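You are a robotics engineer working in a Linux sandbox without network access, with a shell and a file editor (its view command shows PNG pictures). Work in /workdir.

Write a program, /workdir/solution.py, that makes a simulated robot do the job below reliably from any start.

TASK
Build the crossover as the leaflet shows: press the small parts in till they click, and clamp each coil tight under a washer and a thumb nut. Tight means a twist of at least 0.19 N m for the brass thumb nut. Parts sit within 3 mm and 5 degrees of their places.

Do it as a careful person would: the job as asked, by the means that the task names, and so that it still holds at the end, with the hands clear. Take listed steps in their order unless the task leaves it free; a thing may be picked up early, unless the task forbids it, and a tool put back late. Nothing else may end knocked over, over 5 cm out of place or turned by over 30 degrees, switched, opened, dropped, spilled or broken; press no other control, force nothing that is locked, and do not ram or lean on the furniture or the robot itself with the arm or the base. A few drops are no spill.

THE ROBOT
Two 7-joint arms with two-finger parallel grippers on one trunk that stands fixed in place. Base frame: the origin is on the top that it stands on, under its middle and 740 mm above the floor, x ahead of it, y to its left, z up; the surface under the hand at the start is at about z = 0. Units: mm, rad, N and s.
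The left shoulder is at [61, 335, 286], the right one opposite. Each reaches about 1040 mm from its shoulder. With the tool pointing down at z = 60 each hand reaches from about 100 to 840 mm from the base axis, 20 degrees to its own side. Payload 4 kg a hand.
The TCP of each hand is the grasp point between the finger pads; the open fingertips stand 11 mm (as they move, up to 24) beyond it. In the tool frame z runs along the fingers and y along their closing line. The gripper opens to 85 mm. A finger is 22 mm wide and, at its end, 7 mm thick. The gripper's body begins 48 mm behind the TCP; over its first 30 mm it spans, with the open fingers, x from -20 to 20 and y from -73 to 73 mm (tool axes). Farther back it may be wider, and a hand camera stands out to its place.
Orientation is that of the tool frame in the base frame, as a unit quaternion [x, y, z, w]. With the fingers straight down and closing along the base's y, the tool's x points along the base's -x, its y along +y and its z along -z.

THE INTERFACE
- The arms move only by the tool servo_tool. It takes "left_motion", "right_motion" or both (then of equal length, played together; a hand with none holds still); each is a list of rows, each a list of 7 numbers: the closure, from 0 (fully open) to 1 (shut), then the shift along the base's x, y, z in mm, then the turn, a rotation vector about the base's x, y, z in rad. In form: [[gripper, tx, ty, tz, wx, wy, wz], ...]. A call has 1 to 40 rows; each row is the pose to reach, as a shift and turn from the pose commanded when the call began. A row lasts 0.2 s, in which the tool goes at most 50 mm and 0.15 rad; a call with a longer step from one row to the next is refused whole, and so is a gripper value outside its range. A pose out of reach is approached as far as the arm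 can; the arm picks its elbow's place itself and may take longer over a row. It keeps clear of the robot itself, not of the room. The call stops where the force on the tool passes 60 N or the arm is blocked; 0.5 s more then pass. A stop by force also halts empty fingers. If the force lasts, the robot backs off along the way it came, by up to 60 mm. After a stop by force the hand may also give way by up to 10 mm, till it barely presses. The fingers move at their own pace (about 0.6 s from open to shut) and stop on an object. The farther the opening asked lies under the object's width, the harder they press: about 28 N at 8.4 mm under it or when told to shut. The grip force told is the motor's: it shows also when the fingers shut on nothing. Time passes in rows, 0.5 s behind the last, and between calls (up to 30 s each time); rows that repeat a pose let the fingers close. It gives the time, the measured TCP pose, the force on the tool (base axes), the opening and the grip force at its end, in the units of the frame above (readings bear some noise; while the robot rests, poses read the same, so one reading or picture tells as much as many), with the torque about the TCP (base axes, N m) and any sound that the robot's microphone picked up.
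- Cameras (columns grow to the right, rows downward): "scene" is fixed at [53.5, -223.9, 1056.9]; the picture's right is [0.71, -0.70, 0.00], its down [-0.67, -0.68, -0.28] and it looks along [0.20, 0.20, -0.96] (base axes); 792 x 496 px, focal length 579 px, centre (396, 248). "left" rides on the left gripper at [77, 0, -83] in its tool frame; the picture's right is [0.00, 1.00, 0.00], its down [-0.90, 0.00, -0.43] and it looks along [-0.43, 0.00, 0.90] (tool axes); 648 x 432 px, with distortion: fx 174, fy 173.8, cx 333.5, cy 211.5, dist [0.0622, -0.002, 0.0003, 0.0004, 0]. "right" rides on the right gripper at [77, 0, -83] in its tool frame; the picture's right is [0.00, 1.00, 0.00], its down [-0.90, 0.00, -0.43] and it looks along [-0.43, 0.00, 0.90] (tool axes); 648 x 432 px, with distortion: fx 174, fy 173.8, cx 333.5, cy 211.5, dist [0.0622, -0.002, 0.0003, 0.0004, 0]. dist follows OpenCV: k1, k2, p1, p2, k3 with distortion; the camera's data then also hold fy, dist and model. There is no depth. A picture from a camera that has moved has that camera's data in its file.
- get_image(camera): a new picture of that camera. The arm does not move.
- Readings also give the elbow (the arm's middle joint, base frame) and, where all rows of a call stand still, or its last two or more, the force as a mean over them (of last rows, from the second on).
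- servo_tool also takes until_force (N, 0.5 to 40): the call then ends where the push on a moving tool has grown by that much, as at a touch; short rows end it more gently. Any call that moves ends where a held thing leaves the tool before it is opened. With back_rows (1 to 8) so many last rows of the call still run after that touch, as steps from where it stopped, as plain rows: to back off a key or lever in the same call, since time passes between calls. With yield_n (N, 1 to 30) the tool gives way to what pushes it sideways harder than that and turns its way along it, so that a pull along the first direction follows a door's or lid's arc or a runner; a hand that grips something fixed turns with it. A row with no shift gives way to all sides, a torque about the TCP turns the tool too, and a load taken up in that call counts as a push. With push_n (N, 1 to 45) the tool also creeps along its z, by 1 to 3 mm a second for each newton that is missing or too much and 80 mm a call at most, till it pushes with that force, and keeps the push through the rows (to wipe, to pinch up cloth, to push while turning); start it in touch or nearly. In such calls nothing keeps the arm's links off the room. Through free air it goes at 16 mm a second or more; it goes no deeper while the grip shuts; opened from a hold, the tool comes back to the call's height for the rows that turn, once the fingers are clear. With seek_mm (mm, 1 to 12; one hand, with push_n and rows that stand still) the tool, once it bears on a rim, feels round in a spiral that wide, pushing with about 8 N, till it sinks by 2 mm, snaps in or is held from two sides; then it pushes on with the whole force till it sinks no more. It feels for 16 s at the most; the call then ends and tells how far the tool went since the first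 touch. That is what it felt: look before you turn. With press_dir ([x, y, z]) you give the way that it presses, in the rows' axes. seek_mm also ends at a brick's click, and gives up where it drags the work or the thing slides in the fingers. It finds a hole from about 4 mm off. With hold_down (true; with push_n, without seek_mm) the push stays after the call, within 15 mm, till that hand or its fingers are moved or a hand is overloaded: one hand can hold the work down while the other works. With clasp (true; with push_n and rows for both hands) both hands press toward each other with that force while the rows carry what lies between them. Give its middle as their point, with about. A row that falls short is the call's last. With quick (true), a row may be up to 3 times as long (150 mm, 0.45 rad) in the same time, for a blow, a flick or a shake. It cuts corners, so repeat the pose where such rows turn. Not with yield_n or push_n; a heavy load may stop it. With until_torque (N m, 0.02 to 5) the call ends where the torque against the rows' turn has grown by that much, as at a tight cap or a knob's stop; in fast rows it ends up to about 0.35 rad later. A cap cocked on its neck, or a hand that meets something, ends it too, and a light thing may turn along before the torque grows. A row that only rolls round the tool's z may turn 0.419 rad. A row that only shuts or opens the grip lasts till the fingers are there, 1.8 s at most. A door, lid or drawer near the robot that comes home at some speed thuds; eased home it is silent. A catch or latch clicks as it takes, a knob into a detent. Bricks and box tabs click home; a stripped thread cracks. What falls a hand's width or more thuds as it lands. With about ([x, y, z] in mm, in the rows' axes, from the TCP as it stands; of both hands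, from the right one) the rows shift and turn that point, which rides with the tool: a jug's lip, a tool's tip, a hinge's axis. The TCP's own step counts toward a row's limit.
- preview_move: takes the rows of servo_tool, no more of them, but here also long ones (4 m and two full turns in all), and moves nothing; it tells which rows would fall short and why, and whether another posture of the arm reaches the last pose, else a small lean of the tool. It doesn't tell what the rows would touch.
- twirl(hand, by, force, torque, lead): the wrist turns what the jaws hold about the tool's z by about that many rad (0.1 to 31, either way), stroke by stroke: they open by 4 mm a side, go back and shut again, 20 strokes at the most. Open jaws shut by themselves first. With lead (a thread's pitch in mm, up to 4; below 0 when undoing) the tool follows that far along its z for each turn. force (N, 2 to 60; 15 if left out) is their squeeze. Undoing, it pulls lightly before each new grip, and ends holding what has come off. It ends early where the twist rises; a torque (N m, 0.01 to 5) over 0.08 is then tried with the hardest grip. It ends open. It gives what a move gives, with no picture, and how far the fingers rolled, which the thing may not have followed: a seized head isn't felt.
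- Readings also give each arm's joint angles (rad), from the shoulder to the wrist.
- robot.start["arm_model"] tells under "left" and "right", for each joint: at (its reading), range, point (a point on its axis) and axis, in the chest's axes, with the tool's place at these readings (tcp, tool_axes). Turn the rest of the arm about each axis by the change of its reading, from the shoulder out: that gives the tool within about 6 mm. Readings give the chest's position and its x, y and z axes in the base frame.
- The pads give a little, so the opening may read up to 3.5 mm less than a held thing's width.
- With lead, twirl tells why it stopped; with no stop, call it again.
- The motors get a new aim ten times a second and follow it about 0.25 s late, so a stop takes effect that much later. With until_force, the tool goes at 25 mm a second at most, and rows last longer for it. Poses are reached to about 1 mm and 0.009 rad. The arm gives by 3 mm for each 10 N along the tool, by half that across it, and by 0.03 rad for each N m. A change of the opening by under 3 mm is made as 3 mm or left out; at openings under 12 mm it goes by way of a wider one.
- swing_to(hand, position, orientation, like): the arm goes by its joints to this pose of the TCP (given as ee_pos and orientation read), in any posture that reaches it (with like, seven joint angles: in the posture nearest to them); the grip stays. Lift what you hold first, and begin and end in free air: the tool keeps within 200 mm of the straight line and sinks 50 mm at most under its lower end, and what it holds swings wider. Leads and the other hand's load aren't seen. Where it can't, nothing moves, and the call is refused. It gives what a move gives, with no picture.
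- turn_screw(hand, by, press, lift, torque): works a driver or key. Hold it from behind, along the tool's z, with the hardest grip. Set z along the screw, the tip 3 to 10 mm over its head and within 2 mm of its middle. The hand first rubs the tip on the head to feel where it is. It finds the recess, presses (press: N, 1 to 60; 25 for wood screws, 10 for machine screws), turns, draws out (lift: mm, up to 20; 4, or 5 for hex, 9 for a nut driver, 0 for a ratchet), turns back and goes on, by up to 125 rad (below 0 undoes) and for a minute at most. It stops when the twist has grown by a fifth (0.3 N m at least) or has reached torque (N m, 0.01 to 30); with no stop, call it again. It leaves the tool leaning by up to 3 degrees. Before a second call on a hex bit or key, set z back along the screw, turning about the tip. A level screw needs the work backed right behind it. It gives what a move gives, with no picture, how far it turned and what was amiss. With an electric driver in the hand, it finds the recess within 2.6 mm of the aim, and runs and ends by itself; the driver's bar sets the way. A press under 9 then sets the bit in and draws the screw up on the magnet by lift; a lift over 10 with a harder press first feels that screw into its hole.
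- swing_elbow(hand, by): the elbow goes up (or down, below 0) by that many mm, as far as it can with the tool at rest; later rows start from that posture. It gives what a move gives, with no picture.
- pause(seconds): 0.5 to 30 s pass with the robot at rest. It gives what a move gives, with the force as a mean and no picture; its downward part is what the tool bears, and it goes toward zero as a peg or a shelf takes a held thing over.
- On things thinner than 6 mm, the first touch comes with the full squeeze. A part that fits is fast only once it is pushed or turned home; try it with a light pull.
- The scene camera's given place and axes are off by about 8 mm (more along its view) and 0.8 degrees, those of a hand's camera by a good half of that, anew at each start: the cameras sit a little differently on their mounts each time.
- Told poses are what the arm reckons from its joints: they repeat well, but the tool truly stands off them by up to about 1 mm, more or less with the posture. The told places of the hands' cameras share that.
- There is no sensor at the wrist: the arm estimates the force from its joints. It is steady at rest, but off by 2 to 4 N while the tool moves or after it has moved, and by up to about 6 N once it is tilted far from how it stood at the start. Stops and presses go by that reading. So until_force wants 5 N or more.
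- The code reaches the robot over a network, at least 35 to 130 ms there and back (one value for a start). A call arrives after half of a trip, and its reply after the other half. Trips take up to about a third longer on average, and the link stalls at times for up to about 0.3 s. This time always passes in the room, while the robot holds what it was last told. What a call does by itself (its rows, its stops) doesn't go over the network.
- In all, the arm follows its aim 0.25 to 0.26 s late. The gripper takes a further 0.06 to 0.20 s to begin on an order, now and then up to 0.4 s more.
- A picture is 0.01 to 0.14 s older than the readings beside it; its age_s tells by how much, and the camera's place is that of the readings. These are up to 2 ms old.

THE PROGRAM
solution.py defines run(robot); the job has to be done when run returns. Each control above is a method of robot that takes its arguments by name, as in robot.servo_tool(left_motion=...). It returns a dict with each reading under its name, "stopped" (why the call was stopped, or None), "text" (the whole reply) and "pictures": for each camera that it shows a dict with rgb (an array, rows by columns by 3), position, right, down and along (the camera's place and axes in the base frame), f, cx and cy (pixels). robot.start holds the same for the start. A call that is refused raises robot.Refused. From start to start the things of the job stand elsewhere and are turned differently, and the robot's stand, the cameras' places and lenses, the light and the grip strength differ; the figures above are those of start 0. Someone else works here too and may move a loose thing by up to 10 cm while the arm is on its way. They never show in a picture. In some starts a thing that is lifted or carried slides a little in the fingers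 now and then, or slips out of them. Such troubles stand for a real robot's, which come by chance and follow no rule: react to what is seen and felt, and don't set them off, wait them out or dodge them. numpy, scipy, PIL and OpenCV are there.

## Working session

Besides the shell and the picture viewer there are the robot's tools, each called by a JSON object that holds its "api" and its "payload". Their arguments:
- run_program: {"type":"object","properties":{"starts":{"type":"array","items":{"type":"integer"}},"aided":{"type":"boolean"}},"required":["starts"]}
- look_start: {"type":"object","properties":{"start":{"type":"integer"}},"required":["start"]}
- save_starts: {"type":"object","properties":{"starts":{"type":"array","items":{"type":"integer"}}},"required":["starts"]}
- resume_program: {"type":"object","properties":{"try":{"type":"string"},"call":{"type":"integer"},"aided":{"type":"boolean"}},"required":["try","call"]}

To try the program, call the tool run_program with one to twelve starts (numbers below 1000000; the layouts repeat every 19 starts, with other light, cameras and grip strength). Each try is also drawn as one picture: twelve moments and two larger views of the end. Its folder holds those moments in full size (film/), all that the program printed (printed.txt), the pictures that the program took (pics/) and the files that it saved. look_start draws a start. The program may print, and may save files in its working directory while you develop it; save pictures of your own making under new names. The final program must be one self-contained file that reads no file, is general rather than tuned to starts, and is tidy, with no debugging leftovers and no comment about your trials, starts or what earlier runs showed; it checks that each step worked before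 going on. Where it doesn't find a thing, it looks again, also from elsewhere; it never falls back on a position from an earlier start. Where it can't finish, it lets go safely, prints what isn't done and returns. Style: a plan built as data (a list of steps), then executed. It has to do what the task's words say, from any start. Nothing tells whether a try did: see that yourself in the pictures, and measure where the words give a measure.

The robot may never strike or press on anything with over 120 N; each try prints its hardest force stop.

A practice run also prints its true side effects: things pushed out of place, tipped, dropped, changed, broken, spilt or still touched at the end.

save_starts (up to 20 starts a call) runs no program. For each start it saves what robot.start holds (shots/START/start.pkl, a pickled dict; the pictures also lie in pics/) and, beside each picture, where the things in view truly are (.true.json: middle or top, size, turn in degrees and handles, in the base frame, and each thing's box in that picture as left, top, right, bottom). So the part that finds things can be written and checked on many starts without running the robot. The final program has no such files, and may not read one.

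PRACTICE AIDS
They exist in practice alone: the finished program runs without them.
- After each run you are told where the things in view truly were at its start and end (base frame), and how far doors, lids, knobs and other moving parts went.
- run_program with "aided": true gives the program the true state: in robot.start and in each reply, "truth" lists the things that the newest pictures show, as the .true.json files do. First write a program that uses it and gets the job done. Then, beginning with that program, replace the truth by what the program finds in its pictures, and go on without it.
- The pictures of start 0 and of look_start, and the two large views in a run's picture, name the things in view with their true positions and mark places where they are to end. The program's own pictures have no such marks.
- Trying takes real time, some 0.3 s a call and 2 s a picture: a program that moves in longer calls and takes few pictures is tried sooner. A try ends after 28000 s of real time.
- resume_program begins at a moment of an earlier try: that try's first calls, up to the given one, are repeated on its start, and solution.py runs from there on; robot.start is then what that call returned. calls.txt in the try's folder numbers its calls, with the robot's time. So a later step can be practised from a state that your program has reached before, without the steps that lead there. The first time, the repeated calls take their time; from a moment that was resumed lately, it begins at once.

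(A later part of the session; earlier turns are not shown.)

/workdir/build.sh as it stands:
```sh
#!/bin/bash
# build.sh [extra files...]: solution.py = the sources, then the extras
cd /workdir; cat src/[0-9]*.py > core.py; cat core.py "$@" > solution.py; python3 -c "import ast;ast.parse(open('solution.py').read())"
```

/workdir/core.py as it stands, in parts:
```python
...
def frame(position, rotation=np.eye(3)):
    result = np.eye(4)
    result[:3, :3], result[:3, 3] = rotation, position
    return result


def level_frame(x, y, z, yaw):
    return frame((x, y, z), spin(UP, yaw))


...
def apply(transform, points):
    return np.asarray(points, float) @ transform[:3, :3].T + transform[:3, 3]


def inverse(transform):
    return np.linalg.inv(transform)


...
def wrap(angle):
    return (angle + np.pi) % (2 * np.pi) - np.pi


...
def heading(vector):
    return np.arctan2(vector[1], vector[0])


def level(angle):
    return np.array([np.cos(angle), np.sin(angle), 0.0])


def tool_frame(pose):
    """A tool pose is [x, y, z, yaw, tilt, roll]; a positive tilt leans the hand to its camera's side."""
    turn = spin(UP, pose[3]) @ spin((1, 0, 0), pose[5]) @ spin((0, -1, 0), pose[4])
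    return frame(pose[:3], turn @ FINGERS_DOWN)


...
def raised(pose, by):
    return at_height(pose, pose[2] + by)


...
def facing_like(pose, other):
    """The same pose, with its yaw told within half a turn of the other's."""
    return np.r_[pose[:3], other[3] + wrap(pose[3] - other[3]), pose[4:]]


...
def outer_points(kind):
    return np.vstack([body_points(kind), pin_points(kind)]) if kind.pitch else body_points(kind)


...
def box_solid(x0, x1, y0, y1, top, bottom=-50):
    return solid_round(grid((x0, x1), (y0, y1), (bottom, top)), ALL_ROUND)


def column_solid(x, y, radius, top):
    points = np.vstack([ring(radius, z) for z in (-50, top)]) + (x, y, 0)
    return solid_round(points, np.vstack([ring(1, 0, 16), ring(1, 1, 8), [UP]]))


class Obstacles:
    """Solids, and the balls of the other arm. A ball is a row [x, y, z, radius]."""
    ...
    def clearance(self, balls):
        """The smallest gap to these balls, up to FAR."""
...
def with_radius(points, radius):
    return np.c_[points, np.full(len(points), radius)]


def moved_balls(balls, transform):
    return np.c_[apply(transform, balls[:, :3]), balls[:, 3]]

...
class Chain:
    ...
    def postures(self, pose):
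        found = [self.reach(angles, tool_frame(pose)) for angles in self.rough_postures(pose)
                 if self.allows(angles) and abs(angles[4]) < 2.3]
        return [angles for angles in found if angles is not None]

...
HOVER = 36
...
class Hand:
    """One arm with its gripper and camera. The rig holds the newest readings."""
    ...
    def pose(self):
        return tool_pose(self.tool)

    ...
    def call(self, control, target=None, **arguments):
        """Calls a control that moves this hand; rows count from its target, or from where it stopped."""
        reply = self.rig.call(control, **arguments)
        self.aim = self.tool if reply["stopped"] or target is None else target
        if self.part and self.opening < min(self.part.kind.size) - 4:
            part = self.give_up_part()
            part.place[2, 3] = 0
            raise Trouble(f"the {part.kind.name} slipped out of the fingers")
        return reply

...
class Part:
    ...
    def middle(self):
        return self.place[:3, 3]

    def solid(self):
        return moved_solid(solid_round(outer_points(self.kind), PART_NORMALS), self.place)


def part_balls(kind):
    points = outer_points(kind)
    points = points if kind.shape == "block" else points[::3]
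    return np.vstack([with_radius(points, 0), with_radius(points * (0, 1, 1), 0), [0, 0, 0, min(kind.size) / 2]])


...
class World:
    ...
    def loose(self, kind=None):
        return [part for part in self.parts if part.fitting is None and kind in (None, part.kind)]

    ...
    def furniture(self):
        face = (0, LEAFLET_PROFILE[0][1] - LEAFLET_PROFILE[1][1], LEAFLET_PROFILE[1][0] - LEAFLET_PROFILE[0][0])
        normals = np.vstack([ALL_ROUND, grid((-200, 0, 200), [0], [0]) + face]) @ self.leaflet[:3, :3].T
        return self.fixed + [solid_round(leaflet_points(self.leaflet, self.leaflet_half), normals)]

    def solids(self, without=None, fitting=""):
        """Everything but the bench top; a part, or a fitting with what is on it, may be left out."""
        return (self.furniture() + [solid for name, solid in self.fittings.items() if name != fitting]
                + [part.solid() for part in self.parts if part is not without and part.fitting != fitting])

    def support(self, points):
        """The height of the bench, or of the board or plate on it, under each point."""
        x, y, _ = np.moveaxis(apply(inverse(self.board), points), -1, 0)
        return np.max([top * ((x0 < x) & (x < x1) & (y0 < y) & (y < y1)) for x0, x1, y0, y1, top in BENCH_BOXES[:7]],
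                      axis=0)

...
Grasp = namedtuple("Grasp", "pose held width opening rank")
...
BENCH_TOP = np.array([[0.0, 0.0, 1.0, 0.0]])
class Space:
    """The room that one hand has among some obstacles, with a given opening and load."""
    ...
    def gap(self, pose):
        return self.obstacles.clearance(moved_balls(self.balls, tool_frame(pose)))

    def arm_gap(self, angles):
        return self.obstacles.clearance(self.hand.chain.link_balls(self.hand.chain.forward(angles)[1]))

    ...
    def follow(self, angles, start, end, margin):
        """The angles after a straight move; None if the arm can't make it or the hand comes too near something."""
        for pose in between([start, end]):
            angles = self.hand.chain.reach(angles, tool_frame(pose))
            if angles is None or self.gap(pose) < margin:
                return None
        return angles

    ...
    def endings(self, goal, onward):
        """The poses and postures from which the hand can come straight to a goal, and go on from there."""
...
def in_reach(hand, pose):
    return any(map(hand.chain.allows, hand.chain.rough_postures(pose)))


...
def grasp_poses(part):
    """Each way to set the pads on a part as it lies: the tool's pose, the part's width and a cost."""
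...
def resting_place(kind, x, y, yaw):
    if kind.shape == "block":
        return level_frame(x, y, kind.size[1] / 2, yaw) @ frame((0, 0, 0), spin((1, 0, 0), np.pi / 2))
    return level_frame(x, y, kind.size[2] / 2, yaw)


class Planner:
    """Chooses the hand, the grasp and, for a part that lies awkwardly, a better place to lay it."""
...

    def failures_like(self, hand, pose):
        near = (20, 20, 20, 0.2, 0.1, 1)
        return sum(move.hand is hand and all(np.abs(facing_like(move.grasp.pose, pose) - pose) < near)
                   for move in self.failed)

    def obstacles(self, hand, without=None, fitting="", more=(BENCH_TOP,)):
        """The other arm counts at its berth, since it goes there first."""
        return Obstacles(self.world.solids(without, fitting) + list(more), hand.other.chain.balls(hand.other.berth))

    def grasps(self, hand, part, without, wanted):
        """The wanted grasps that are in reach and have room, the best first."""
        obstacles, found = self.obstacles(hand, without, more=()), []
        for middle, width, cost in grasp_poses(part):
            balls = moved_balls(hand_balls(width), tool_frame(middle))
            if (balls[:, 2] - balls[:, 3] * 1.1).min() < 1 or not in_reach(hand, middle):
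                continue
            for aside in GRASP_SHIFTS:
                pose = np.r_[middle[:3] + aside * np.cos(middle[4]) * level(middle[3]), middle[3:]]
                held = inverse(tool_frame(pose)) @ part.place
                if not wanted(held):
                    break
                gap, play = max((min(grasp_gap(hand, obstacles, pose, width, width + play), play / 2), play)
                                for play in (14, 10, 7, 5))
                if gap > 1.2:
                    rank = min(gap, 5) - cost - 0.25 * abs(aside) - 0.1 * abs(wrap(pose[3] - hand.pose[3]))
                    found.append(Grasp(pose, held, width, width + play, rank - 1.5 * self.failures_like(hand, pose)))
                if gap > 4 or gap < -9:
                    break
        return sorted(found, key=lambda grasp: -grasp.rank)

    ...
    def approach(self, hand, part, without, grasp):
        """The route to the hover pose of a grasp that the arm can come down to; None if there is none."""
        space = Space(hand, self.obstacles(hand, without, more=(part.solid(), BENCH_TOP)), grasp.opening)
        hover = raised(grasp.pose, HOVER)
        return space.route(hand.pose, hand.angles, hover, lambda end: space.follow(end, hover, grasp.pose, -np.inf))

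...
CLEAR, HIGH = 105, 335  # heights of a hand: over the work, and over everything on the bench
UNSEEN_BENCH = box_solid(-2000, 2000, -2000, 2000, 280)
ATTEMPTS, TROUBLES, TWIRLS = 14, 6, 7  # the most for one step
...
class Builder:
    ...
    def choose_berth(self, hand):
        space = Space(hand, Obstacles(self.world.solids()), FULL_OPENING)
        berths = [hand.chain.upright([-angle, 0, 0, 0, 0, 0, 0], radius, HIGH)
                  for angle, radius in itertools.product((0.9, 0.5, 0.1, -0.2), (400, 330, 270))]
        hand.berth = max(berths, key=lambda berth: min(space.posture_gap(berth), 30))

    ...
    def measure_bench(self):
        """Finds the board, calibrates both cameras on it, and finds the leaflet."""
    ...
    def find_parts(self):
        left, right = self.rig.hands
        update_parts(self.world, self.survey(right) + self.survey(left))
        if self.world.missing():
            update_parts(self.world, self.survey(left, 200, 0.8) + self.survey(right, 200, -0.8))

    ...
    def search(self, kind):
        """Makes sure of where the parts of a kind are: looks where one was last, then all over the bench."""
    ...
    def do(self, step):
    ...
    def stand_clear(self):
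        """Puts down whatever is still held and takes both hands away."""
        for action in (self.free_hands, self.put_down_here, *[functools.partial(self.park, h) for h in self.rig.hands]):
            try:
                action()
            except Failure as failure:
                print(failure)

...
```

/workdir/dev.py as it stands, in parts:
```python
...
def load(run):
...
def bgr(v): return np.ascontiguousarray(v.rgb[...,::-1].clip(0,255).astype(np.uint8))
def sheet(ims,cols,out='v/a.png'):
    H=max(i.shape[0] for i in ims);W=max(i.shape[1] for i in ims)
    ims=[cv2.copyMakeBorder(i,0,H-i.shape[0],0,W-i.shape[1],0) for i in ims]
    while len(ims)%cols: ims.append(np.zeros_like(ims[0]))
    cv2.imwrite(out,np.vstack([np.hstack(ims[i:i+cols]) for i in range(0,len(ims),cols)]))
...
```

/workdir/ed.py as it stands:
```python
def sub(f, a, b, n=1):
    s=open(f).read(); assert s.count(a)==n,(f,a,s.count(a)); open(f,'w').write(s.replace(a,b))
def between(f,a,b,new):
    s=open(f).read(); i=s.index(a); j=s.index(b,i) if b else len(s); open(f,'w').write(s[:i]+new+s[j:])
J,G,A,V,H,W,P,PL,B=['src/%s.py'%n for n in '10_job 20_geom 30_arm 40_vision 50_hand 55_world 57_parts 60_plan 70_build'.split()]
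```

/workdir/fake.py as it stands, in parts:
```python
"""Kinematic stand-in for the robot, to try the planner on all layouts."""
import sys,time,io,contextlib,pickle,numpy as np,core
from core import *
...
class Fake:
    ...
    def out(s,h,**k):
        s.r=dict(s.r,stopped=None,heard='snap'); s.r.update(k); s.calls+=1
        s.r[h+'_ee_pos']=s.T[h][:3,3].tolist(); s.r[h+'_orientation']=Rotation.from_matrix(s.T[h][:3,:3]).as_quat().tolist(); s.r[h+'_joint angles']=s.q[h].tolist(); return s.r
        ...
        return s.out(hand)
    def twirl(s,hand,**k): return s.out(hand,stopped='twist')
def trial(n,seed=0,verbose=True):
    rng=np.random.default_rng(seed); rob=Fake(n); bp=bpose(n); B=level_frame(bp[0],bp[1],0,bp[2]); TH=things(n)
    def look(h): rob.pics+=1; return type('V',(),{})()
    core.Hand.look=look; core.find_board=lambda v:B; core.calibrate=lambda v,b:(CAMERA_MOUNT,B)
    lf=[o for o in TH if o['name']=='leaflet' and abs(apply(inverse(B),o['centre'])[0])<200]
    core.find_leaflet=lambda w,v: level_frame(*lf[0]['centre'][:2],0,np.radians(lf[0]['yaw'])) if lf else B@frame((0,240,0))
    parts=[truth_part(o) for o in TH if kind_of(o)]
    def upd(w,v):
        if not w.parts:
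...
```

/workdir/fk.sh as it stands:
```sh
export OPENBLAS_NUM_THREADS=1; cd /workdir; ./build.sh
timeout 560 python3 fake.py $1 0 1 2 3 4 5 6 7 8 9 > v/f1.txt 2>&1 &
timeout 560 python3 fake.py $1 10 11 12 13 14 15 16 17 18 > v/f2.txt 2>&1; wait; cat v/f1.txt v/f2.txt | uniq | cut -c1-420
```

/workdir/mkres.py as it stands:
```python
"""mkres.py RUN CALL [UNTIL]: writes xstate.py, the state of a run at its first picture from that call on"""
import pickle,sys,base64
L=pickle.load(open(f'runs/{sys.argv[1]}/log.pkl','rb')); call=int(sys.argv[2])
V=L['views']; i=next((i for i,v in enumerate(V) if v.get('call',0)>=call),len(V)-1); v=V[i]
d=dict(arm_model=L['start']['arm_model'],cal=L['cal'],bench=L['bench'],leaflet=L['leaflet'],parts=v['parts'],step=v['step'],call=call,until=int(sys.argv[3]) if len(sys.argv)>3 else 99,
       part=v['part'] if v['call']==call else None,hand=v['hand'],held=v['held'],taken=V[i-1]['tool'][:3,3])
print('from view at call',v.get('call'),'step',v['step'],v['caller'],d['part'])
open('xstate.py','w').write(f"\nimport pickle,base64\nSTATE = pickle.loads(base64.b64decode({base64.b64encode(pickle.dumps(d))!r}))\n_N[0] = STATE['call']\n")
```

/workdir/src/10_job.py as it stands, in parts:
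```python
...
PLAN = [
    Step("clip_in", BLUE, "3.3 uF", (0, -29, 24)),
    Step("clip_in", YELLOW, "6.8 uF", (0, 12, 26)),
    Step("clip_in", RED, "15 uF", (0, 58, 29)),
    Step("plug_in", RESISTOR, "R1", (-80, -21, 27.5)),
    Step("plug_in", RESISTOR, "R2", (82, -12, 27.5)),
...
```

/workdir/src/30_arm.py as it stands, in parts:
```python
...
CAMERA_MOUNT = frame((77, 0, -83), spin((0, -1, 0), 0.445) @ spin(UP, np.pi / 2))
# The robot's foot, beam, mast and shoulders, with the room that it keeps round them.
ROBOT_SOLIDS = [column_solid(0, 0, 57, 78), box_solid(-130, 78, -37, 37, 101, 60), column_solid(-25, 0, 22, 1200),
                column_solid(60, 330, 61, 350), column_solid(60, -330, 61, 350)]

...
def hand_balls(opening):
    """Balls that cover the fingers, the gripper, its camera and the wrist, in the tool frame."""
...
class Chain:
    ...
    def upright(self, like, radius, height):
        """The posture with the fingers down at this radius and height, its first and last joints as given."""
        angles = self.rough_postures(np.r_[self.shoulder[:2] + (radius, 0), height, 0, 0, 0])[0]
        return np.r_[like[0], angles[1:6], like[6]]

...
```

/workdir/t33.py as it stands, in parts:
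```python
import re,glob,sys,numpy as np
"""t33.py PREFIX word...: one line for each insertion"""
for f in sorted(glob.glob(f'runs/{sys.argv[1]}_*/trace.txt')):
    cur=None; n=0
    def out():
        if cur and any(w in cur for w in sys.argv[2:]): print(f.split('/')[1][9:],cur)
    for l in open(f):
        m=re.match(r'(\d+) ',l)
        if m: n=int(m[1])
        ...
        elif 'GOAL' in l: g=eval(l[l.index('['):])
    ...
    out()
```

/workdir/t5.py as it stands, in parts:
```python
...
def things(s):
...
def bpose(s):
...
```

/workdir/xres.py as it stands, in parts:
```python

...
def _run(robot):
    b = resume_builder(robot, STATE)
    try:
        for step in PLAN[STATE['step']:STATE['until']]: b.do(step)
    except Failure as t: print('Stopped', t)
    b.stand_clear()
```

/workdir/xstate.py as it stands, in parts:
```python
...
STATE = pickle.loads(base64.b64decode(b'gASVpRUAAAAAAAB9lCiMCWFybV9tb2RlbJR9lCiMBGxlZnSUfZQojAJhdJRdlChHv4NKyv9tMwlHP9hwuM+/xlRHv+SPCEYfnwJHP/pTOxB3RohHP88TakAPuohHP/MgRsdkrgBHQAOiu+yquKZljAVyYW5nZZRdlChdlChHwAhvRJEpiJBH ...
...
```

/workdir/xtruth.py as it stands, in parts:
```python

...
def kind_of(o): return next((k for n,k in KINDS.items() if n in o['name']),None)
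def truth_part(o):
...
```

```bash
cd /workdir && python3 - <<'EOF'
s=open('fake.py').read()
i=s.index('def trial(')
s=s[:i].replace("return s.out(hand,stopped='twist')","return s.out(hand,stopped='twist',**{'fingers rolled':99})")+'''def trial(n,seed=0):
    rng=np.random.default_rng(seed*100+n); rob=Fake(n); bp=bpose(n); B=level_frame(bp[0],bp[1],0,bp[2]); TH=things(n)
    def look(h): rob.pics+=1; return type('V',(),{})()
    core.Hand.look=look; core.find_board=lambda v:B; core.calibrate=lambda v,b:(CAMERA_MOUNT,B); core.bench_colour=lambda v,b:None
    lf=[o for o in TH if o['name']=='leaflet' and abs(apply(inverse(B),o['centre'])[0])<200]
    core.find_leaflet=lambda w,v: level_frame(*lf[0]['centre'][:2],0,np.radians(lf[0]['yaw'])) if lf else B@frame((0,240,0))
    parts=[truth_part(o) for o in TH if kind_of(o)]
    def upd(w,v):
        for p in w.parts: p.doubted=False
        if not w.parts:
            w.parts=parts
            for p in parts if seed else []:
                for _ in range(50):
                    q=p.middle+rng.uniform(20,100)*level(rng.uniform(0,6.28)); P=resting_place(p.kind,q[0],q[1],rng.uniform(0,6.28))
                    pts=apply(P,outer_points(p.kind)); hs=set(w.support(pts)); l=apply(inverse(B),q)
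                    if len(hs)>1 or hs=={12} and l[0]<150: continue
                    P[2,3]+=hs.pop(); pts=with_radius(apply(P,part_balls(p.kind)[:,:3]),0); pts[:,2]=np.maximum(pts[:,2],P[2,3])
                    others=Obstacles(w.solids(p)); 
                    if others.clearance(pts)>(CLR if P[2,3]-min(p.kind.size)/2<6 else 4) and q[0]>60 and -500<l[0]<430 and l[1]>-400: p.place=P; break
    core.update_parts=upd; core.measure_carried=lambda v,k,h:h; core.Builder.is_tight=lambda s,h:True
    b=Builder(rob); t0=time.time(); b.measure_bench(); b.find_parts(); notes=[]
    ch=b.planner.choose; last=[0]
    def choose(step):
        t=time.time(); m=ch(step)
        if m is None:
            pickle.dump((b.rig.readings,b.world,step,[{k:v for k,v in vars(h).items() if k!='rig'} for h in b.rig.hands]),open(f'v/fail_{n}_{seed}_{step.kind.name[:4]}.pkl','wb')); raise KeyError(f'{time.time()-t:.0f}s')
        last[0]=m.grasp.width
        if m.rest is not None or m.grasp.rank<2.5 or time.time()-t>5:
            notes.append(f"{'' if m.rest is None else '*'}{step.kind.name.split()[0][:4]}"+(f"(r{m.grasp.rank:.1f})" if m.grasp.rank<2.5 else '')+(f'[{time.time()-t:.0f}s]' if time.time()-t>5 else ''))
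        return m
    b.planner.choose=choose
    def seto(h,o):
        if o==0: rob.width=last[0]
        SO(h,o)
    core.Hand.set_opening=seto
    for step in PLAN:
        if not b.world.loose(step.kind): notes.append('none'); continue
        try: b.do(step)
        except (Failure,KeyError) as t:
            p=b.world.loose(step.kind)[0]; notes.append(f'FAIL {t} {step.kind.name} {p.middle}'); b.world.parts.remove(p); b.world.parts.append(q:=Part(p.kind,B@frame(step.seat))); q.fitting=step.fitting
    b.stand_clear()
    print(n,seed,f'{time.time()-t0:.0f}s sim {rob.t:.0f}',' '.join(notes),flush=True)
SO=core.Hand.set_opening; CLR=float(os.environ.get('CLR',8))
if __name__=='__main__':
    for seed in sys.argv[1].split(','):
        for n in sys.argv[2:]:
            try: trial(int(n),int(seed))
            except Failure as e: print(n,'CRASH',e)
'''
open('fake.py','w').write(s.replace('import sys,','import os,sys,'))
EOF
rm -f v/fail_*; bash fk.sh 0
```

```text
0 0 10s sim 651 *yell *resi *term *term(r0.9)
1 0 8s sim 670 *red *resi *resi *term
2 0 7s sim 697 *red *resi *term(r1.6) *wash
3 0 50s sim 706 *red *resi *resi *fuse(r0.6) *term[33s] *term *thum
4 0 10s sim 591 *resi *resi *term *term
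5 0 10s sim 810 none *term *term *smal *wash
6 0 10s sim 666 *resi *term *term(r-5.0) *thum
7 0 9s sim 648 *red *resi *term *term *wash *wash
8 0 22s sim 726 *red *resi *resi[8s] *term *term(r1.9)
9 0 21s sim 660 *resi *resi *term[16s] *term
10 0 12s sim 609 *blue *resi *resi *term
11 0 8s sim 751 *resi *fuse *term FAIL '1s' terminal plug [ 81.39 -20.88   7.5 ] none
12 0 53s sim 621 yell(r1.6) *resi *resi *term FAIL '36s' large coil [205. 391.  13.] none wash(r2.1) *wash[7s] *thum
13 0 11s sim 745 *red *resi *resi *fuse *term *term *smal
14 0 8s sim 623 yell(r2.1) *resi *term term(r2.1) *term *wash
15 0 6s sim 635 *blue(r1.4) *red *term *term
16 0 11s sim 642 *resi *resi *term *term(r1.7) *thum
17 0 14s sim 643 *resi *resi *term *thum
18 0 5s sim 686 yell(r2.2) none *term
```

```bash
cd /workdir && python3 - <<'EOF'
from ed import *
sub(A,'''# The robot's foot, beam, mast and shoulders, with the room that it keeps round them.
ROBOT_SOLIDS = [column_solid(0, 0, 57, 78), box_solid(-130, 78, -37, 37, 101, 60), column_solid(-25, 0, 22, 1200),
                column_solid(60, 330, 61, 350), column_solid(60, -330, 61, 350)]''','''SHOULDERS = [column_solid(60, 330, 48, 340), column_solid(60, -330, 48, 340)]
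ROBOT_SOLIDS = [column_solid(0, 0, 49, 70), box_solid(-130, 70, -29, 29, 93, 68), column_solid(-25, 0, 22, 1200),
                *SHOULDERS]''')
EOF
./build.sh; export OPENBLAS_NUM_THREADS=1; python3 fake.py 0 6 11 & python3 fake.py 0 12 0; wait; cat > t38.py <<'EOF'
from dev import *
import re
# closest approach of hand balls to each robot solid in all logged poses
rows=[]
for f in sorted(glob.glob('runs/02[2345]_*/trace.txt')):
    for l in open(f):
        m=re.search(r'\] ([lr]) .*-> \[([^\]]*)\] j7 \S+ w (\S+)',l)
        if m:
            p=np.array(m[2].split(),float); B=moved_balls(hand_balls(round(float(m[3]))),tool_frame(p))
            g=[Obstacles([s]).clearance(B) for s in ROBOT_SOLIDS]
            if min(g)<22:
                k=int(np.argmin(g)); i=np.argmin([Obstacles([ROBOT_SOLIDS[k]]).clearance(b[None]) for b in B])
                rows.append((k,round(min(g),1),f[5:17],m[1],p.round(1).tolist()[:5],hand_balls(round(float(m[3])))[i].round().tolist(),'MEET' if 'would meet' in l else ''))
seen=set()
for r in sorted(rows):
    if (r[0],r[2],r[6]) not in seen: print(*r); seen.add((r[0],r[2],r[6]))
EOF
python3 t38.py
```

```text
6 0 10s sim 657 *resi *term *term(r-5.0) *thum
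12 0 14s sim 725 yell(r1.6) *resi *resi *term *larg none *wash *thum
11 0 9s sim 820 *resi *fuse *term(r0.8) *term none
0 0 10s sim 657 *yell *resi *term *term(r0.9)
1 3.9 024_start28/ r [167.4, -10.4, 26.8, 0.5, 0.3] [72.0, 11.0, -95.0, 17.0] 
1 4.6 024_start29/ r [99.0, -65.8, 59.7, 0.5, -0.9] [6.0, 37.0, 3.0, 6.0] 
1 6.5 025_start32/ l [97.1, 44.5, 28.0, -2.8, -0.0] [0.0, 0.0, -70.0, 23.0] 
1 7.8 025_start35/ l [101.6, -60.6, 22.8, -0.3, -0.0] [72.0, 11.0, -95.0, 17.0] 
1 12.8 025_start38/ l [138.5, -99.7, 22.7, -0.5, 0.0] [88.0, 11.0, -95.0, 17.0] 
1 13.8 024_start21/ r [131.3, 14.8, 26.7, 2.5, 0.0] [-48.0, 12.0, -87.0, 12.0] 
1 14.4 025_start36/ l [169.3, -50.4, 24.9, -0.5, 0.0] [88.0, -11.0, -95.0, 17.0] 
1 15.7 025_start40/ r [214.8, 3.6, 34.2, -0.0, 0.3] [88.0, -11.0, -95.0, 17.0] 
1 17.8 025_start31/ l [152.1, -180.4, 25.2, 1.7, -0.9] [0.0, 0.0, -160.0, 49.0] 
1 20.8 025_start41/ r [169.1, -90.1, 22.7, -0.5, 0.0] [88.0, 11.0, -95.0, 17.0] 
2 12.9 025_start35/ l [101.8, -60.9, 59.2, -0.3, -0.0] [88.0, 11.0, -95.0, 17.0] 
3 12.6 024_start21/ r [203.9, 314.6, 99.3, -0.8, 0.0] [58.0, -26.0, -152.0, 24.0] 
3 13.3 025_start35/ r [130.0, 263.5, 29.9, 2.8, 0.3] [-48.0, -12.0, -87.0, 12.0] 
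3 19.2 024_start26/ r [179.2, 300.6, 93.9, -2.7, 0.0] [-48.0, -12.0, -87.0, 12.0] 
4 8.5 025_start41/ l [128.2, -251.5, 59.5, 2.8, 0.3] [-5.0, 42.0, -26.0, 11.0] MEET
4 8.9 024_start26/ l [176.6, -291.9, 101.5, -1.0, 0.3] [5.0, -52.0, -67.0, 11.0] MEET
4 8.9 025_start41/ l [128.6, -251.0, 96.6, 2.8, 0.3] [-5.0, 42.0, -26.0, 11.0] 
4 9.0 024_start26/ l [176.6, -291.7, 101.5, -1.0, 0.3] [5.0, -52.0, -67.0, 11.0] 
4 11.7 025_start31/ l [298.8, -349.8, 59.2, 2.6, -1.0] [0.0, 0.0, -240.0, 49.0] 
4 14.6 025_start32/ l [134.4, -255.2, 63.6, 2.8, 0.3] [-5.0, 53.0, -71.0, 11.0] 
4 16.8 024_start29/ l [169.6, -271.1, 101.4, 3.1, 0.0] [-48.0, 12.0, -87.0, 12.0] 
```

```bash
cd /workdir && python3 - <<'EOF'
from ed import *
sub(PL,'''                    rank = min(gap, 5) - cost - 0.25 * abs(aside) - 0.1 * abs(wrap(pose[3] - hand.pose[3]))
                    found.append(Grasp(pose, held, width, width + play, rank - 1.5 * self.failures_like(hand, pose)))
''','''                    rank = min(gap, 5) - cost - 0.25 * abs(aside) - self.doubts(hand, pose, width + play)
                    found.append(Grasp(pose, held, width, width + play, rank))
''')
between(PL,'    def failures_like','    def obstacles','''    def doubts(self, hand, pose, opening):
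        """What speaks against a grasp: a long turn, a shoulder that the robot may shun, and like ones that failed."""
        cramped = Space(hand, Obstacles(SHOULDERS), opening).gap(pose) < 13
        near = (20, 20, 20, 0.2, 0.1, 1)
        failed = sum(move.hand is hand and all(np.abs(facing_like(move.grasp.pose, pose) - pose) < near)
                     for move in self.failed)
        return 0.1 * abs(wrap(pose[3] - hand.pose[3])) + 3 * cramped + 1.5 * failed

''')
EOF
bash fk.sh 0,1
```

```text
0 0 10s sim 651 *yell *resi *term *term(r0.9)
1 0 8s sim 668 *red *resi *resi *term
2 0 8s sim 697 *red *resi *term(r1.6) *wash
3 0 56s sim 706 *red *resi *resi *fuse(r0.6) *term[38s] *term *thum
4 0 10s sim 591 *resi *resi *term *term
5 0 9s sim 808 none *term *term *smal *wash
6 0 9s sim 657 *resi *term *term(r-5.0) *thum
7 0 8s sim 644 *red *resi *term *term *wash *wash
8 0 20s sim 759 *red *resi *resi[8s] *term *term(r1.8)
9 0 10s sim 646 *resi *resi *term[5s] *term
0 1 8s sim 549 *yell term(r2.1) *term(r1.9)
1 1 44s sim 684 *red *resi *resi *term *term(r-0.1)[36s]
2 1 11s sim 711 *red *resi *resi *term term(r1.8) *term *wash
3 1 13s sim 671 *resi *resi *term *term(r1.5)
4 1 6s sim 598 *blue resi(r2.0) resi(r2.0) term(r1.8) *term *smal
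5 1 12s sim 778 *blue resi(r2.2) none *term(r2.3) *term *smal
6 1 9s sim 604 *resi *resi *smal *thum
7 1 10s sim 650 *resi *fuse(r1.7) *term *term *wash *wash
8 1 31s sim 759 *blue(r2.4) *yell *red *resi *term(r2.0) *term[21s] *smal
9 1 12s sim 614 blue(r1.5) *resi *resi *term
10 0 10s sim 608 *blue *resi *resi *term
11 0 9s sim 820 *resi *fuse *term(r0.8) *term none
12 0 16s sim 733 yell(r1.6) *resi *resi *term *larg none *wash *thum
13 0 7s sim 674 *red *resi *resi *term *term
14 0 8s sim 623 yell(r2.1) *resi *term term(r2.1) *term *wash
15 0 7s sim 635 *blue(r1.4) *red *term *term
16 0 11s sim 646 *resi *resi *term *term(r1.7) *thum
17 0 12s sim 645 *resi *resi *term *thum
18 0 5s sim 686 yell(r2.2) none *term
10 1 34s sim 637 *blue *resi[25s] *term
11 1 19s sim 837 *resi[6s] *resi *fuse *term *term none *thum
12 1 15s sim 670 *yell resi(r2.0) *resi *term *term FAIL '2s' large coil [221.28 366.62  13.  ] none FAIL '2s' washer [167.64 400.93   4.  ] *thum
13 1 17s sim 667 *red *resi *resi[7s] *fuse term(r1.8) *term
14 1 7s sim 629 *resi *term *term *wash
15 1 6s sim 619 resi(r1.8) *resi *term *wash
16 1 18s sim 697 *yell *red *resi *resi *term *term *thum
17 1 11s sim 645 resi(r2.0) *resi *term *term *wash *thum
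18 1 5s sim 716 none *term
```

```bash
cd /workdir && cat > t39.py <<'EOF'
import pickle,sys,time
from core import *
np.set_printoptions(suppress=True,linewidth=160,precision=2)
def restore(f):
    rd,w,step,hs=pickle.load(open(f,'rb'))
    class R: start=rd
    b=Builder(R); b.world=w; b.planner=Planner(b.rig,w)
    for h,d in zip(b.rig.hands,hs): h.__dict__.update(d)
    return b,step
if __name__=='__main__':
  for f in sys.argv[1:]:
    b,step=restore(f); w=b.world; P=b.planner
    print(f,'board',w.board[:2,3],heading(w.board[:3,0]),'leaflet',w.leaflet[:2,3])
    for part in w.loose(step.kind):
        print(part.kind.name,part.middle,'near:',[(q.kind.name,(q.middle-part.middle).round()) for q in w.parts if q is not part and np.linalg.norm(q.middle-part.middle)<90], 'furn',round(Obstacles(w.furniture()).clearance(with_radius(part.middle[None],0))))
        for h in b.rig.hands:
            G=P.grasps(h,part,part,lambda x:True); print(' ',h.name,'in reach',sum(in_reach(h,p) for p,_,_ in grasp_poses(part)),'grasps',len(G))
            for g in G[:8]:
                sp=Space(h,P.obstacles(h,part,more=(part.solid(),BENCH_TOP)),g.opening); hv=raised(g.pose,HOVER)
                print('    ',g.pose,round(g.rank,1),'endings',len(sp.endings(hv,lambda e:sp.follow(e,hv,g.pose,-np.inf))),[(a.round(2),round(sp.arm_gap(a))) for a in h.chain.postures(g.pose)],'route',bool(P.approach(h,part,part,g)))
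EOF
python3 t39.py v/fail_12_1_larg.pkl v/fail_12_1_wash.pkl | cut -c1-250
```

```text
v/fail_12_1_larg.pkl board [261.56   7.44] -0.7853981633974483 leaflet [444. 181.]
large coil [221.28 366.62  13.  ] near: [('washer', array([-54.,  34.,  -9.]))] furn 60
  left in reach 92 grasps 2
     [214.02 375.31  28.53  -4.02  -1.04  -0.  ] 3.8 endings 0 [(array([-1.64,  1.11,  0.  ,  2.45, -0.86,  0.73, -2.78]), -41), (array([-1.64,  1.11,  0.  ,  2.45,  2.28, -0.73,  0.37]), -42)] route False
     [214.02 375.31  33.53  -4.02  -1.04  -0.  ] 1.8 endings 0 [(array([-1.64,  1.09,  0.  ,  2.45, -0.85,  0.74, -2.79]), -39), (array([-1.64,  1.1 ,  0.  ,  2.45,  2.29, -0.74,  0.35]), -40)] route False
  right in reach 154 grasps 38
     [221.28 366.62  28.85   1.09   0.    -0.  ] 4.8 endings 0 [(array([1.34, 1.31, 0.  , 0.45, 0.  , 1.38, 2.89]), -8)] route False
     [221.28 366.62  28.85  -0.09   0.     0.  ] 4.8 endings 0 [(array([ 1.34,  1.3 , -0.  ,  0.45,  0.  ,  1.38,  1.71]), -9)] route False
     [221.28 366.62  28.85  -1.66   0.     0.  ] 4.8 endings 0 [(array([ 1.34,  1.3 , -0.  ,  0.45,  0.  ,  1.38,  0.14]), -9)] route False
     [221.28 366.62  28.85  -0.48   0.     0.  ] 4.7 endings 0 [(array([ 1.34,  1.3 , -0.  ,  0.45,  0.  ,  1.38,  1.32]), -9)] route False
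     [221.28 366.62  28.85  -1.27   0.     0.  ] 4.7 endings 0 [(array([ 1.34,  1.3 , -0.  ,  0.45,  0.  ,  1.38,  0.53]), -9)] route False
     [221.28 366.62  28.85  -2.05   0.     0.  ] 4.7 endings 0 [(array([ 1.34,  1.3 , -0.  ,  0.45,  0.  ,  1.38, -0.25]), -9)] route False
     [221.28 366.62  28.85  -0.87   0.     0.  ] 4.7 endings 0 [(array([ 1.34,  1.3 , -0.  ,  0.45,  0.  ,  1.38,  0.93]), -9)] route False
     [221.28 366.62  28.85   0.7    0.    -0.  ] 3.4 endings 0 [(array([1.34, 1.31, 0.  , 0.45, 0.  , 1.38, 2.49]), -8)] route False
v/fail_12_1_wash.pkl board [261.56   7.44] -0.7853981633974483 leaflet [444. 181.]
washer [167.64 400.93   4.  ] near: [] furn 60
  left in reach 40 grasps 6
     [158.7  409.84  24.83  -3.93  -0.92   0.  ] 4.0 endings 0 [(array([-1.86,  1.  ,  0.  ,  2.43, -0.65,  0.68, -2.92]), 34)] route False
     [157.34 411.2   23.22  -3.93  -1.04   0.  ] 3.9 endings 0 [(array([-1.9 ,  1.09,  0.  ,  2.34, -0.56,  0.79, -2.96]), 12)] route False
     [163.78 410.19  26.54  -1.18   0.75  -0.  ] 3.8 endings 0 [(array([-1.49,  0.85,  0.  ,  2.42, -0.55,  0.64,  0.1 ]), -34)] route False
     [165.5  406.06  26.11  -4.32  -0.8    0.  ] -0.5 endings 0 [] route False
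     [164.57 408.31  26.11  -4.32  -0.8    0.  ] -0.6 endings 0 [] route False
     [170.74 393.47  24.83  -1.18  -0.92  -0.  ] -1.3 endings 0 [(array([0.67, 1.  , 0.  , 2.44, 0.67, 0.67, 2.92]), 60)] route False
  right in reach 52 grasps 6
     [171.77 390.98  26.11  -1.18  -0.8   -0.  ] 4.1 endings 0 [(array([ 1.21,  1.05,  0.  ,  1.45, -1.58,  0.52,  2.17]), 32), (array([ 1.2 ,  1.05,  0.  ,  1.45,  1.57, -0.52, -0.98]), 31)] route False
     [167.64 397.12  27.57  -1.57  -0.3   -0.  ] 1.7 endings 0 [(array([ 1.4 ,  1.09, -0.  ,  1.01, -0.07,  0.75,  0.22]), -1)] route False
     [169.1  397.41  27.57  -1.18  -0.3   -0.  ] 1.6 endings 0 [(array([ 1.35,  1.12, -0.  ,  0.92, -0.23,  0.86,  0.75]), 3)] route False
     [169.1  397.41  27.57  -4.32   0.3    0.  ] 1.5 endings 0 [(array([ 1.35,  1.12, -0.  ,  0.92, -0.23,  0.86, -2.4 ]), 3)] route False
     [167.64 397.12  27.57  -4.71   0.3    0.  ] 1.4 endings 0 [(array([ 1.4 ,  1.09, -0.  ,  1.01, -0.07,  0.75, -2.92]), -1)] route False
     [170.74 393.47  24.83  -1.18  -0.92  -0.  ] -1.2 endings 2 [(array([ 1.18,  1.09,  0.  ,  1.5 , -1.85,  0.63,  2.46]), 54), (array([ 1.18,  1.09,  0.  ,  1.5 ,  1.29, -0.63, -0.68]), 54)] route False
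```

```bash
cd /workdir && python3 - <<'EOF'
import cv2,numpy as np
from dev import *
ims=[cv2.imread('shots/12/pics/000_scene.png') if os.path.exists('shots/12/pics/000_scene.png') else None]
print(os.listdir('shots/12/pics'))
L,vs=load('025_start31')
for v in vs:
    if v.call in (161,239): ims.append(np.ascontiguousarray(bgr(v)[::-1,::-1]))
ims.append(cv2.imread('runs/025_start31/film/'+sorted(os.listdir('runs/025_start31/film'))[5]))
sheet(ims,2)
EOF
```

```text
['000_scene.png', '000_left.json', '000_left.png', '000_scene.json', '000_scene.true.json', '000_right.true.json', '000_right.png', '000_left.true.json', '000_right.json']
```

View /workdir/v/a.png

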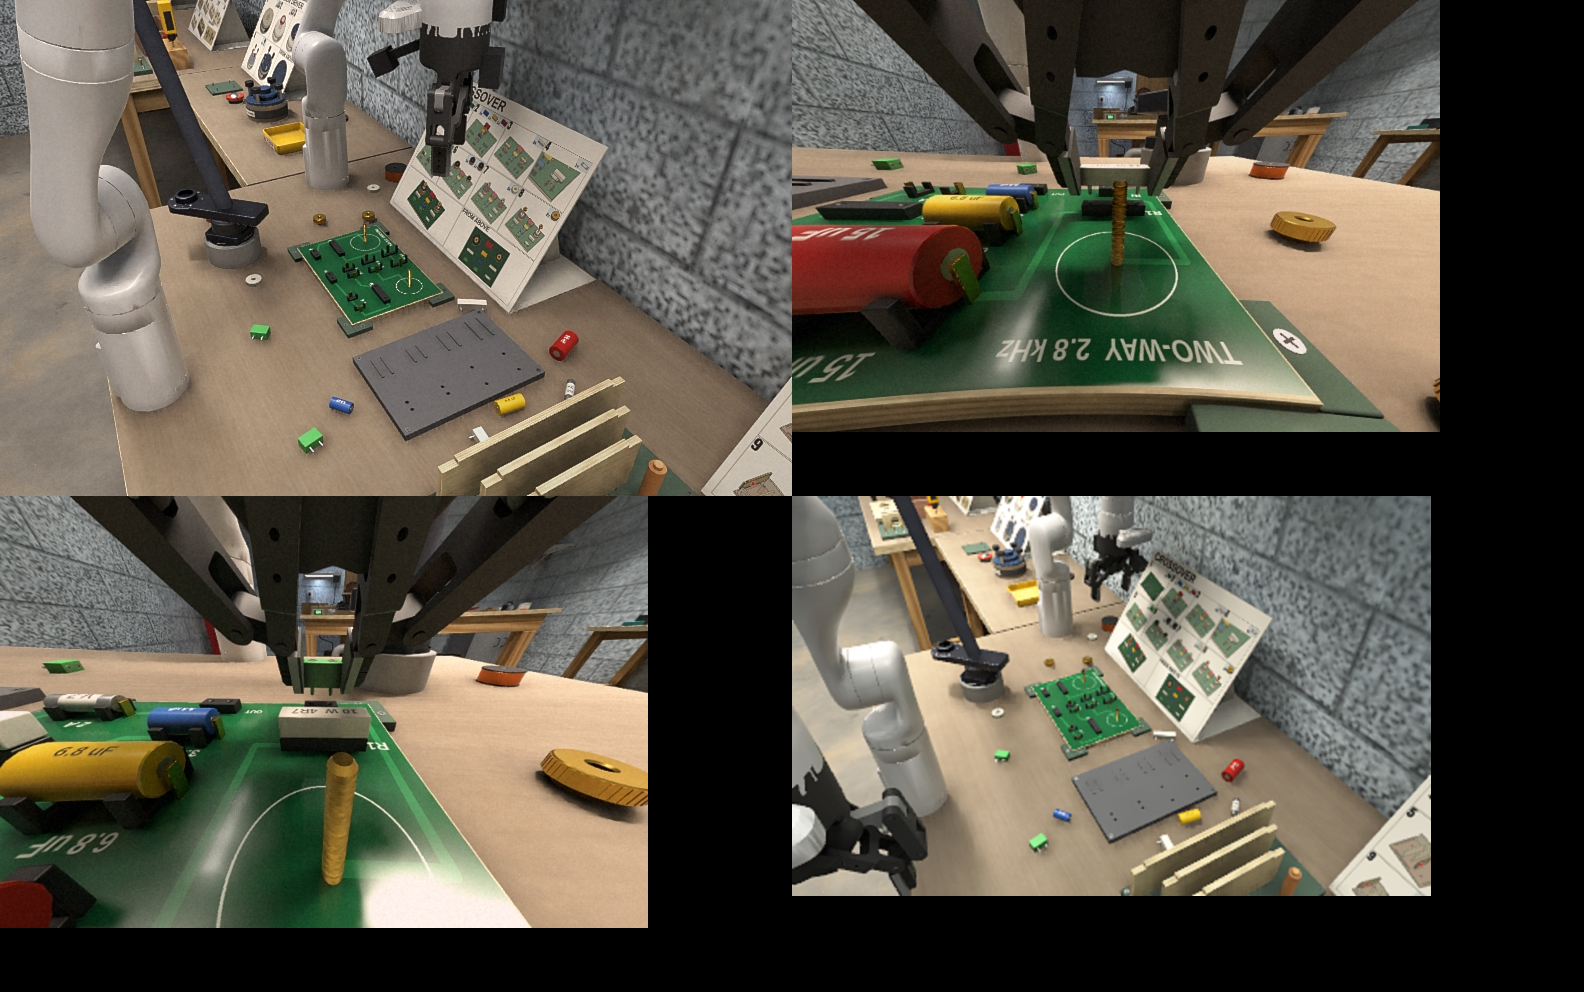

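```bash
cd /workdir && python3 - <<'EOF'
from ed import *
sub(B,'''        berths = [hand.chain.upright([-angle, 0, 0, 0, 0, 0, 0], radius, HIGH)
                  for angle, radius in itertools.product((0.9, 0.5, 0.1, -0.2), (400, 330, 270))]''',
'''        berths = [hand.chain.upright([-angle, 0, 0, 0, 0, 0, 0], radius, height)
                  for (angle, height), radius in itertools.product(BERTHS, (400, 330, 270))]''')
sub(B,'''UNSEEN_BENCH =''','''BERTHS = [(0.9, HIGH), (0.5, HIGH), (0.1, 520), (-0.2, 520)]  # where an idle hand waits: outward angle and height
UNSEEN_BENCH =''')
EOF
./build.sh; rm v/fail*; export OPENBLAS_NUM_THREADS=1; timeout 570 python3 fake.py 0,1,2,3,4,5,6,7,8 12 11 > v/f1.txt 2>&1 &
timeout 570 python3 fake.py 2,3 0 1 2 3 4 5 6 7 8 9 10 13 14 15 16 17 18 > v/f2.txt 2>&1; wait; cat v/f1.txt; grep -c . v/f2.txt; grep -E "FAIL|CRASH|:|r-" v/f2.txt
```

```text
12 0 11s sim 697 yell(r1.6) *resi *resi *term *larg none *wash
11 0 9s sim 820 *resi *fuse *term(r0.8) *term none
12 1 44s sim 760 *yell resi(r2.0) *resi *term *term *larg[32s] none *wash
11 1 18s sim 837 *resi[5s] *resi *fuse *term *term none *thum
12 2 15s sim 674 *yell resi(r2.5) *resi *term *larg[8s] none FAIL '1s' washer [225.29 306.79   4.  ]
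11 2 8s sim 838 *resi *resi *term *term none
12 3 81s sim 629 *red *resi FAIL '54s' large coil [163.74 439.86  13.  ] none *wash FAIL '18s' washer [234.96 394.01   4.  ]
11 3 6s sim 745 *resi *resi term(r1.9) *term none
12 4 15s sim 699 resi(r1.9) *resi *term *term *larg(r-4.2) none *wash FAIL '1s' washer [243.37 328.11   4.  ]
11 4 31s sim 789 *red *fuse *term[23s] none *thum
12 5 7s sim 631 resi(r1.9) *resi *term *term FAIL '1s' large coil [237.63 380.82  13.  ] none wash(r1.8)
11 5 17s sim 832 *red *resi *resi *term(r1.9) *term *larg none
12 6 31s sim 711 resi(r1.9) *resi *term *term *larg[17s] none *wash
11 6 13s sim 818 *resi *resi *term *term none *thum
12 7 19s sim 736 *resi *resi *term *larg[6s] none *wash *thum
11 7 10s sim 844 *red *resi *resi *fuse term(r1.9) *term *larg none
12 8 53s sim 617 *red[7s] resi(r1.8) *term FAIL '42s' large coil [166.81 445.43  13.  ] none
11 8 20s sim 830 *resi *resi *term *term[9s] *larg none
34
```

```bash
cd /workdir && cat > t40.py <<'EOF'
from dev import *
import re
for f in sorted(glob.glob(f'runs/{sys.argv[1]}_*/trace.txt')):
    ls=open(f).read().split('\n'); L=None
    for i,l in enumerate(ls):
        if 'slipped out' in l:
            if L is None: L=pickle.load(open(f[:-9]+'log.pkl','rb')); Bd=L['cal']['left'][1]
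            m=re.search(r'^(\d+) (\S+) \S+ ([lr]) (\S+).*-> \[([^\]]*)\]',ls[i-1]); p=np.array(m[5].split(),float)
            g=next(x for x in ls[i::-1] if 'grips<pick' in x); t0=float(g.split()[1])
            nxt=next((x for x in ls[i:] if x.startswith('   pick')),''); q=re.search(r'at \[([^\]]*)\]',nxt)
            print(f[5:17],m[1],l[12:].split(' slipped')[0],m[4].split('<')[:3],f'{float(m[2])-t0:.1f}s',apply(inverse(Bd),p[:3]).round(),'->',q and apply(inverse(Bd),np.array(q[1].split(),float)).round(),nxt[nxt.find('rank'):])
EOF
python3 t40.py '02[345]'
```

```text
024_start19/ 447 terminal plug ['swing', 'drive', 'carry'] 61.2s [-40. -66. 111.] -> [-70. -67.  21.] rank 2.6 rest [260. -20.]
024_start24/ 236 terminal plug ['swing', 'drive', 'carry'] 13.1s [ 122. -168.   98.] -> [ 123. -167.    8.] rank 3.9 rest None
024_start24/ 323 terminal plug ['swing', 'drive', 'carry'] 50.8s [ 37. -45. 138.] -> [141. -55.  16.] rank 2.0 rest None
025_start31/ 257 terminal plug ['swing', 'drive', 'carry'] 5.5s [ 257. -289.  142.] -> None 
025_start32/ 336 terminal plug ['swing', 'drive', 'carry'] 6.3s [  64. -149.   98.] -> [-108. -154.    8.] rank 1.9 rest [210.  60.]
025_start34/ 357 small coil ['swing', 'drive', 'carry'] 4.0s [-364.  -29.  101.] -> [-314.  -75.   10.] rank 5.0 rest None
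025_start38/ 132 yellow capacitor ['swing', 'drive', 'carry'] 18.5s [ 357. -170.  103.] -> [ 358. -172.   10.] rank 4.9 rest None
025_start38/ 152 yellow capacitor ['swing', 'drive', 'carry'] 5.7s [212. -29. 105.] -> [173. -52.  22.] rank 4.9 rest None
025_start38/ 204 red capacitor ['swing', 'drive', 'carry'] 6.0s [ 99.  92. 105.] -> [ 14. 116.  13.] rank 3.9 rest None
025_start39/ 138 red capacitor ['swing', 'drive', 'carry'] 8.4s [ 47.  56. 106.] -> [ 47. 117.  13.] rank 4.9 rest None
025_start40/ 574 thumb nut ['swing', 'drive', 'carry'] 3.1s [-194. -185.  100.] -> [-197. -186.    8.] rank 5.0 rest None
```

```bash
cd /workdir && python3 - <<'EOF'
from ed import *
sub('xres.py','''    try:
        for step in PLAN[STATE['step']:STATE['until']]: b.do(step)
''','''    first = STATE['step']; hand = next((h for h in b.rig.hands if h.part), None)
    if hand:
        step, part = PLAN[first], hand.part
        try:
            getattr(b, step.action)(hand, step); part.place, part.fitting, part.doubted = hand.board @ frame(step.seat), step.fitting, False; first += 1
        except Trouble as t: print('Trouble', t)
    try:
        for step in PLAN[first:STATE['until']]: b.do(step)
''')
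EOF
python3 mkres.py 025_start38 73 1 && ./build.sh xtruth.py xlog.py xspy.py xres.py xstate.py
```

```text
from view at call 73 step 0 over_seat blue capacitor
```

{"api": "resume_program", "payload": {"try": "025_start38", "call": 73, "aided": true}}

```text
start 38: the program ran to its end; ended at 175 s after 17 calls; force stops 0; side effects: none; picture: runs/027_start38/film.png
truly, at the start (base frame, mm): large copper coil middle [207.0, 44.0, 13.0], turned 41.0 degrees; nylon clamp washer middle [429.0, 192.0, 4.0], turned -27.0 degrees; small copper coil middle [531.0, 335.0, 10.0], turned 8.0 degrees; nylon clamp washer middle [197.0, 178.0, 4.0], turned -165.0 degrees; brass thumb nut middle [485.0, 184.0, 8.0], turned 79.0 degrees; brass thumb nut middle [311.0, 302.0, 8.0], turned 37.0 degrees; red capacitor middle [482.0, -258.0, 25.0], turned -42.0 degrees; yellow capacitor middle [265.0, -360.0, 10.0], turned -149.0 degrees; blue capacitor middle [543.0, -306.0, 8.0], turned -144.0 degrees; cartridge fuse middle [226.0, -199.0, 6.0], turned -132.0 degrees; ceramic resistor middle [410.0, -376.0, 7.0], turned -151.0 degrees; ceramic resistor middle [131.0, -104.0, 7.0], turned -11.0 degrees; terminal plug middle [241.0, -134.0, 8.0], turned -97.0 degrees; terminal plug middle [416.0, -154.0, 8.0], turned 99.0 degrees; spine board middle [390.0, -436.0, 50.0], turned 0.0 degrees; end board middle [390.0, -472.0, 50.0], turned 0.0 degrees
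truly, at the end (base frame, mm): large copper coil middle [207.0, 44.0, 13.0], turned 41.0 degrees; nylon clamp washer middle [429.0, 192.0, 4.0], turned -27.0 degrees; small copper coil middle [531.0, 335.0, 10.0], turned 8.0 degrees; nylon clamp washer middle [197.0, 178.0, 4.0], turned -165.0 degrees; brass thumb nut middle [485.0, 184.0, 8.0], turned 79.0 degrees; brass thumb nut middle [311.0, 302.0, 8.0], turned 37.0 degrees; red capacitor middle [482.0, -258.0, 25.0], turned -42.0 degrees; yellow capacitor middle [265.0, -360.0, 10.0], turned -149.0 degrees; blue capacitor middle [361.0, 21.0, 24.0], turned -90.0 degrees; cartridge fuse middle [226.0, -199.0, 6.0], turned -132.0 degrees; ceramic resistor middle [410.0, -376.0, 7.0], turned -151.0 degrees; ceramic resistor middle [131.0, -104.0, 7.0], turned -11.0 degrees; terminal plug middle [241.0, -134.0, 8.0], turned -97.0 degrees; terminal plug middle [416.0, -154.0, 8.0], turned 99.0 degrees; deflector board middle [340.0, -544.0, 50.0], turned 0.0 degrees; long divider middle [390.0, -508.0, 50.0], turned 0.0 degrees
real 22 s; sim 175.1
```

```bash
cd /workdir && python3 t33.py 027 capacitor; python3 mkres.py 025_start42 161 5 && ./build.sh xtruth.py xlog.py xspy.py xres.py xstate.py
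```

```text
38 76 blue capacitor - true[ 1.7 -0.6 -1.1] tilt 2 10:4.6 10:4.5 P24*
from view at call 161 step 3 over_seat resistor
```

{"api": "resume_program", "payload": {"try": "025_start42", "call": 161, "aided": true}}

```text
start 42: the program ran to its end; ended at 1557 s after 458 calls; force stops 0; side effects: none; picture: runs/028_start42/film.png
truly, at the start (base frame, mm): large copper coil middle [333.0, 247.0, 13.0], turned 89.0 degrees; nylon clamp washer middle [432.0, 355.0, 4.0], turned -145.0 degrees; small copper coil middle [321.0, 337.0, 10.0], turned -169.0 degrees; nylon clamp washer middle [471.0, 306.0, 4.0], turned -2.0 degrees; brass thumb nut middle [267.0, -25.0, 8.0], turned 23.0 degrees; brass thumb nut middle [408.0, 199.0, 8.0], turned -81.0 degrees; red capacitor middle [543.0, -326.0, 13.0], turned 84.0 degrees; yellow capacitor middle [206.0, -135.0, 10.0], turned -76.0 degrees; blue capacitor middle [573.0, -282.0, 8.0], turned 170.0 degrees; cartridge fuse middle [186.0, -264.0, 6.0], turned -7.0 degrees; ceramic resistor middle [478.0, -145.0, 7.0], turned -99.0 degrees; ceramic resistor middle [523.0, -243.0, 7.0], turned -97.0 degrees; terminal plug middle [389.0, -139.0, 8.0], turned 149.0 degrees; terminal plug middle [561.0, -394.0, 8.0], turned 122.0 degrees; leaflet middle [639.0, 29.0, 133.0], turned -89.0 degrees; crossover board middle [390.0, 20.0, 27.0], turned -90.0 degrees
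truly, at the end (base frame, mm): large copper coil middle [333.0, 247.0, 13.0], turned 89.0 degrees; nylon clamp washer middle [432.0, 355.0, 4.0], turned -145.0 degrees; small copper coil middle [321.0, 337.0, 10.0], turned -169.0 degrees; nylon clamp washer middle [471.0, 306.0, 4.0], turned -2.0 degrees; brass thumb nut middle [408.0, 199.0, 8.0], turned -81.0 degrees; red capacitor middle [301.0, -63.0, 38.0], turned 82.0 degrees; yellow capacitor middle [255.0, -57.0, 39.0], turned -98.0 degrees; blue capacitor middle [215.0, -51.0, 40.0], turned -98.0 degrees; cartridge fuse middle [186.0, -264.0, 6.0], turned -7.0 degrees; ceramic resistor middle [222.0, 25.0, 38.0], turned 34.0 degrees; ceramic resistor middle [219.0, -91.0, 35.0], turned 50.0 degrees; terminal plug middle [389.0, -139.0, 8.0], turned 149.0 degrees; terminal plug middle [561.0, -394.0, 8.0], turned 122.0 degrees; deflector board middle [340.0, -544.0, 50.0], turned 0.0 degrees; long divider middle [390.0, -508.0, 50.0], turned 0.0 degrees; beech brace post middle [460.0, -544.0, 50.0], turned 90.0 degrees
Trouble the resistor doesn't click in
R1: the right hand fell short
Stopped the resistor could not be fitted
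real 1076 s; sim 1556.8
```

```bash
cd /workdir && python3 t33.py 028 resistor; grep -A3 "plug_in" runs/028_start42/trace.txt | grep "until_force': 33" | cut -c1-250
```

```text
42 164 resistor - true[-1.3 1. -0.5] tilt 0 10:4.6 20:1.0 !!istor doesn't click in
170 308.2 [4.6] r feel_to<plug_in (8, array([  1.  ,   0.1 ,   0.  , -15.96,  -0.  ,   0.01,   0.  ])) {'until_force': 33} -> [351.5   99.4   38.1    0.     0.67   0.  ] j7 0.7 w 48.0 F [-3.8, -9.7, 31.0] Tz 0.37   
```

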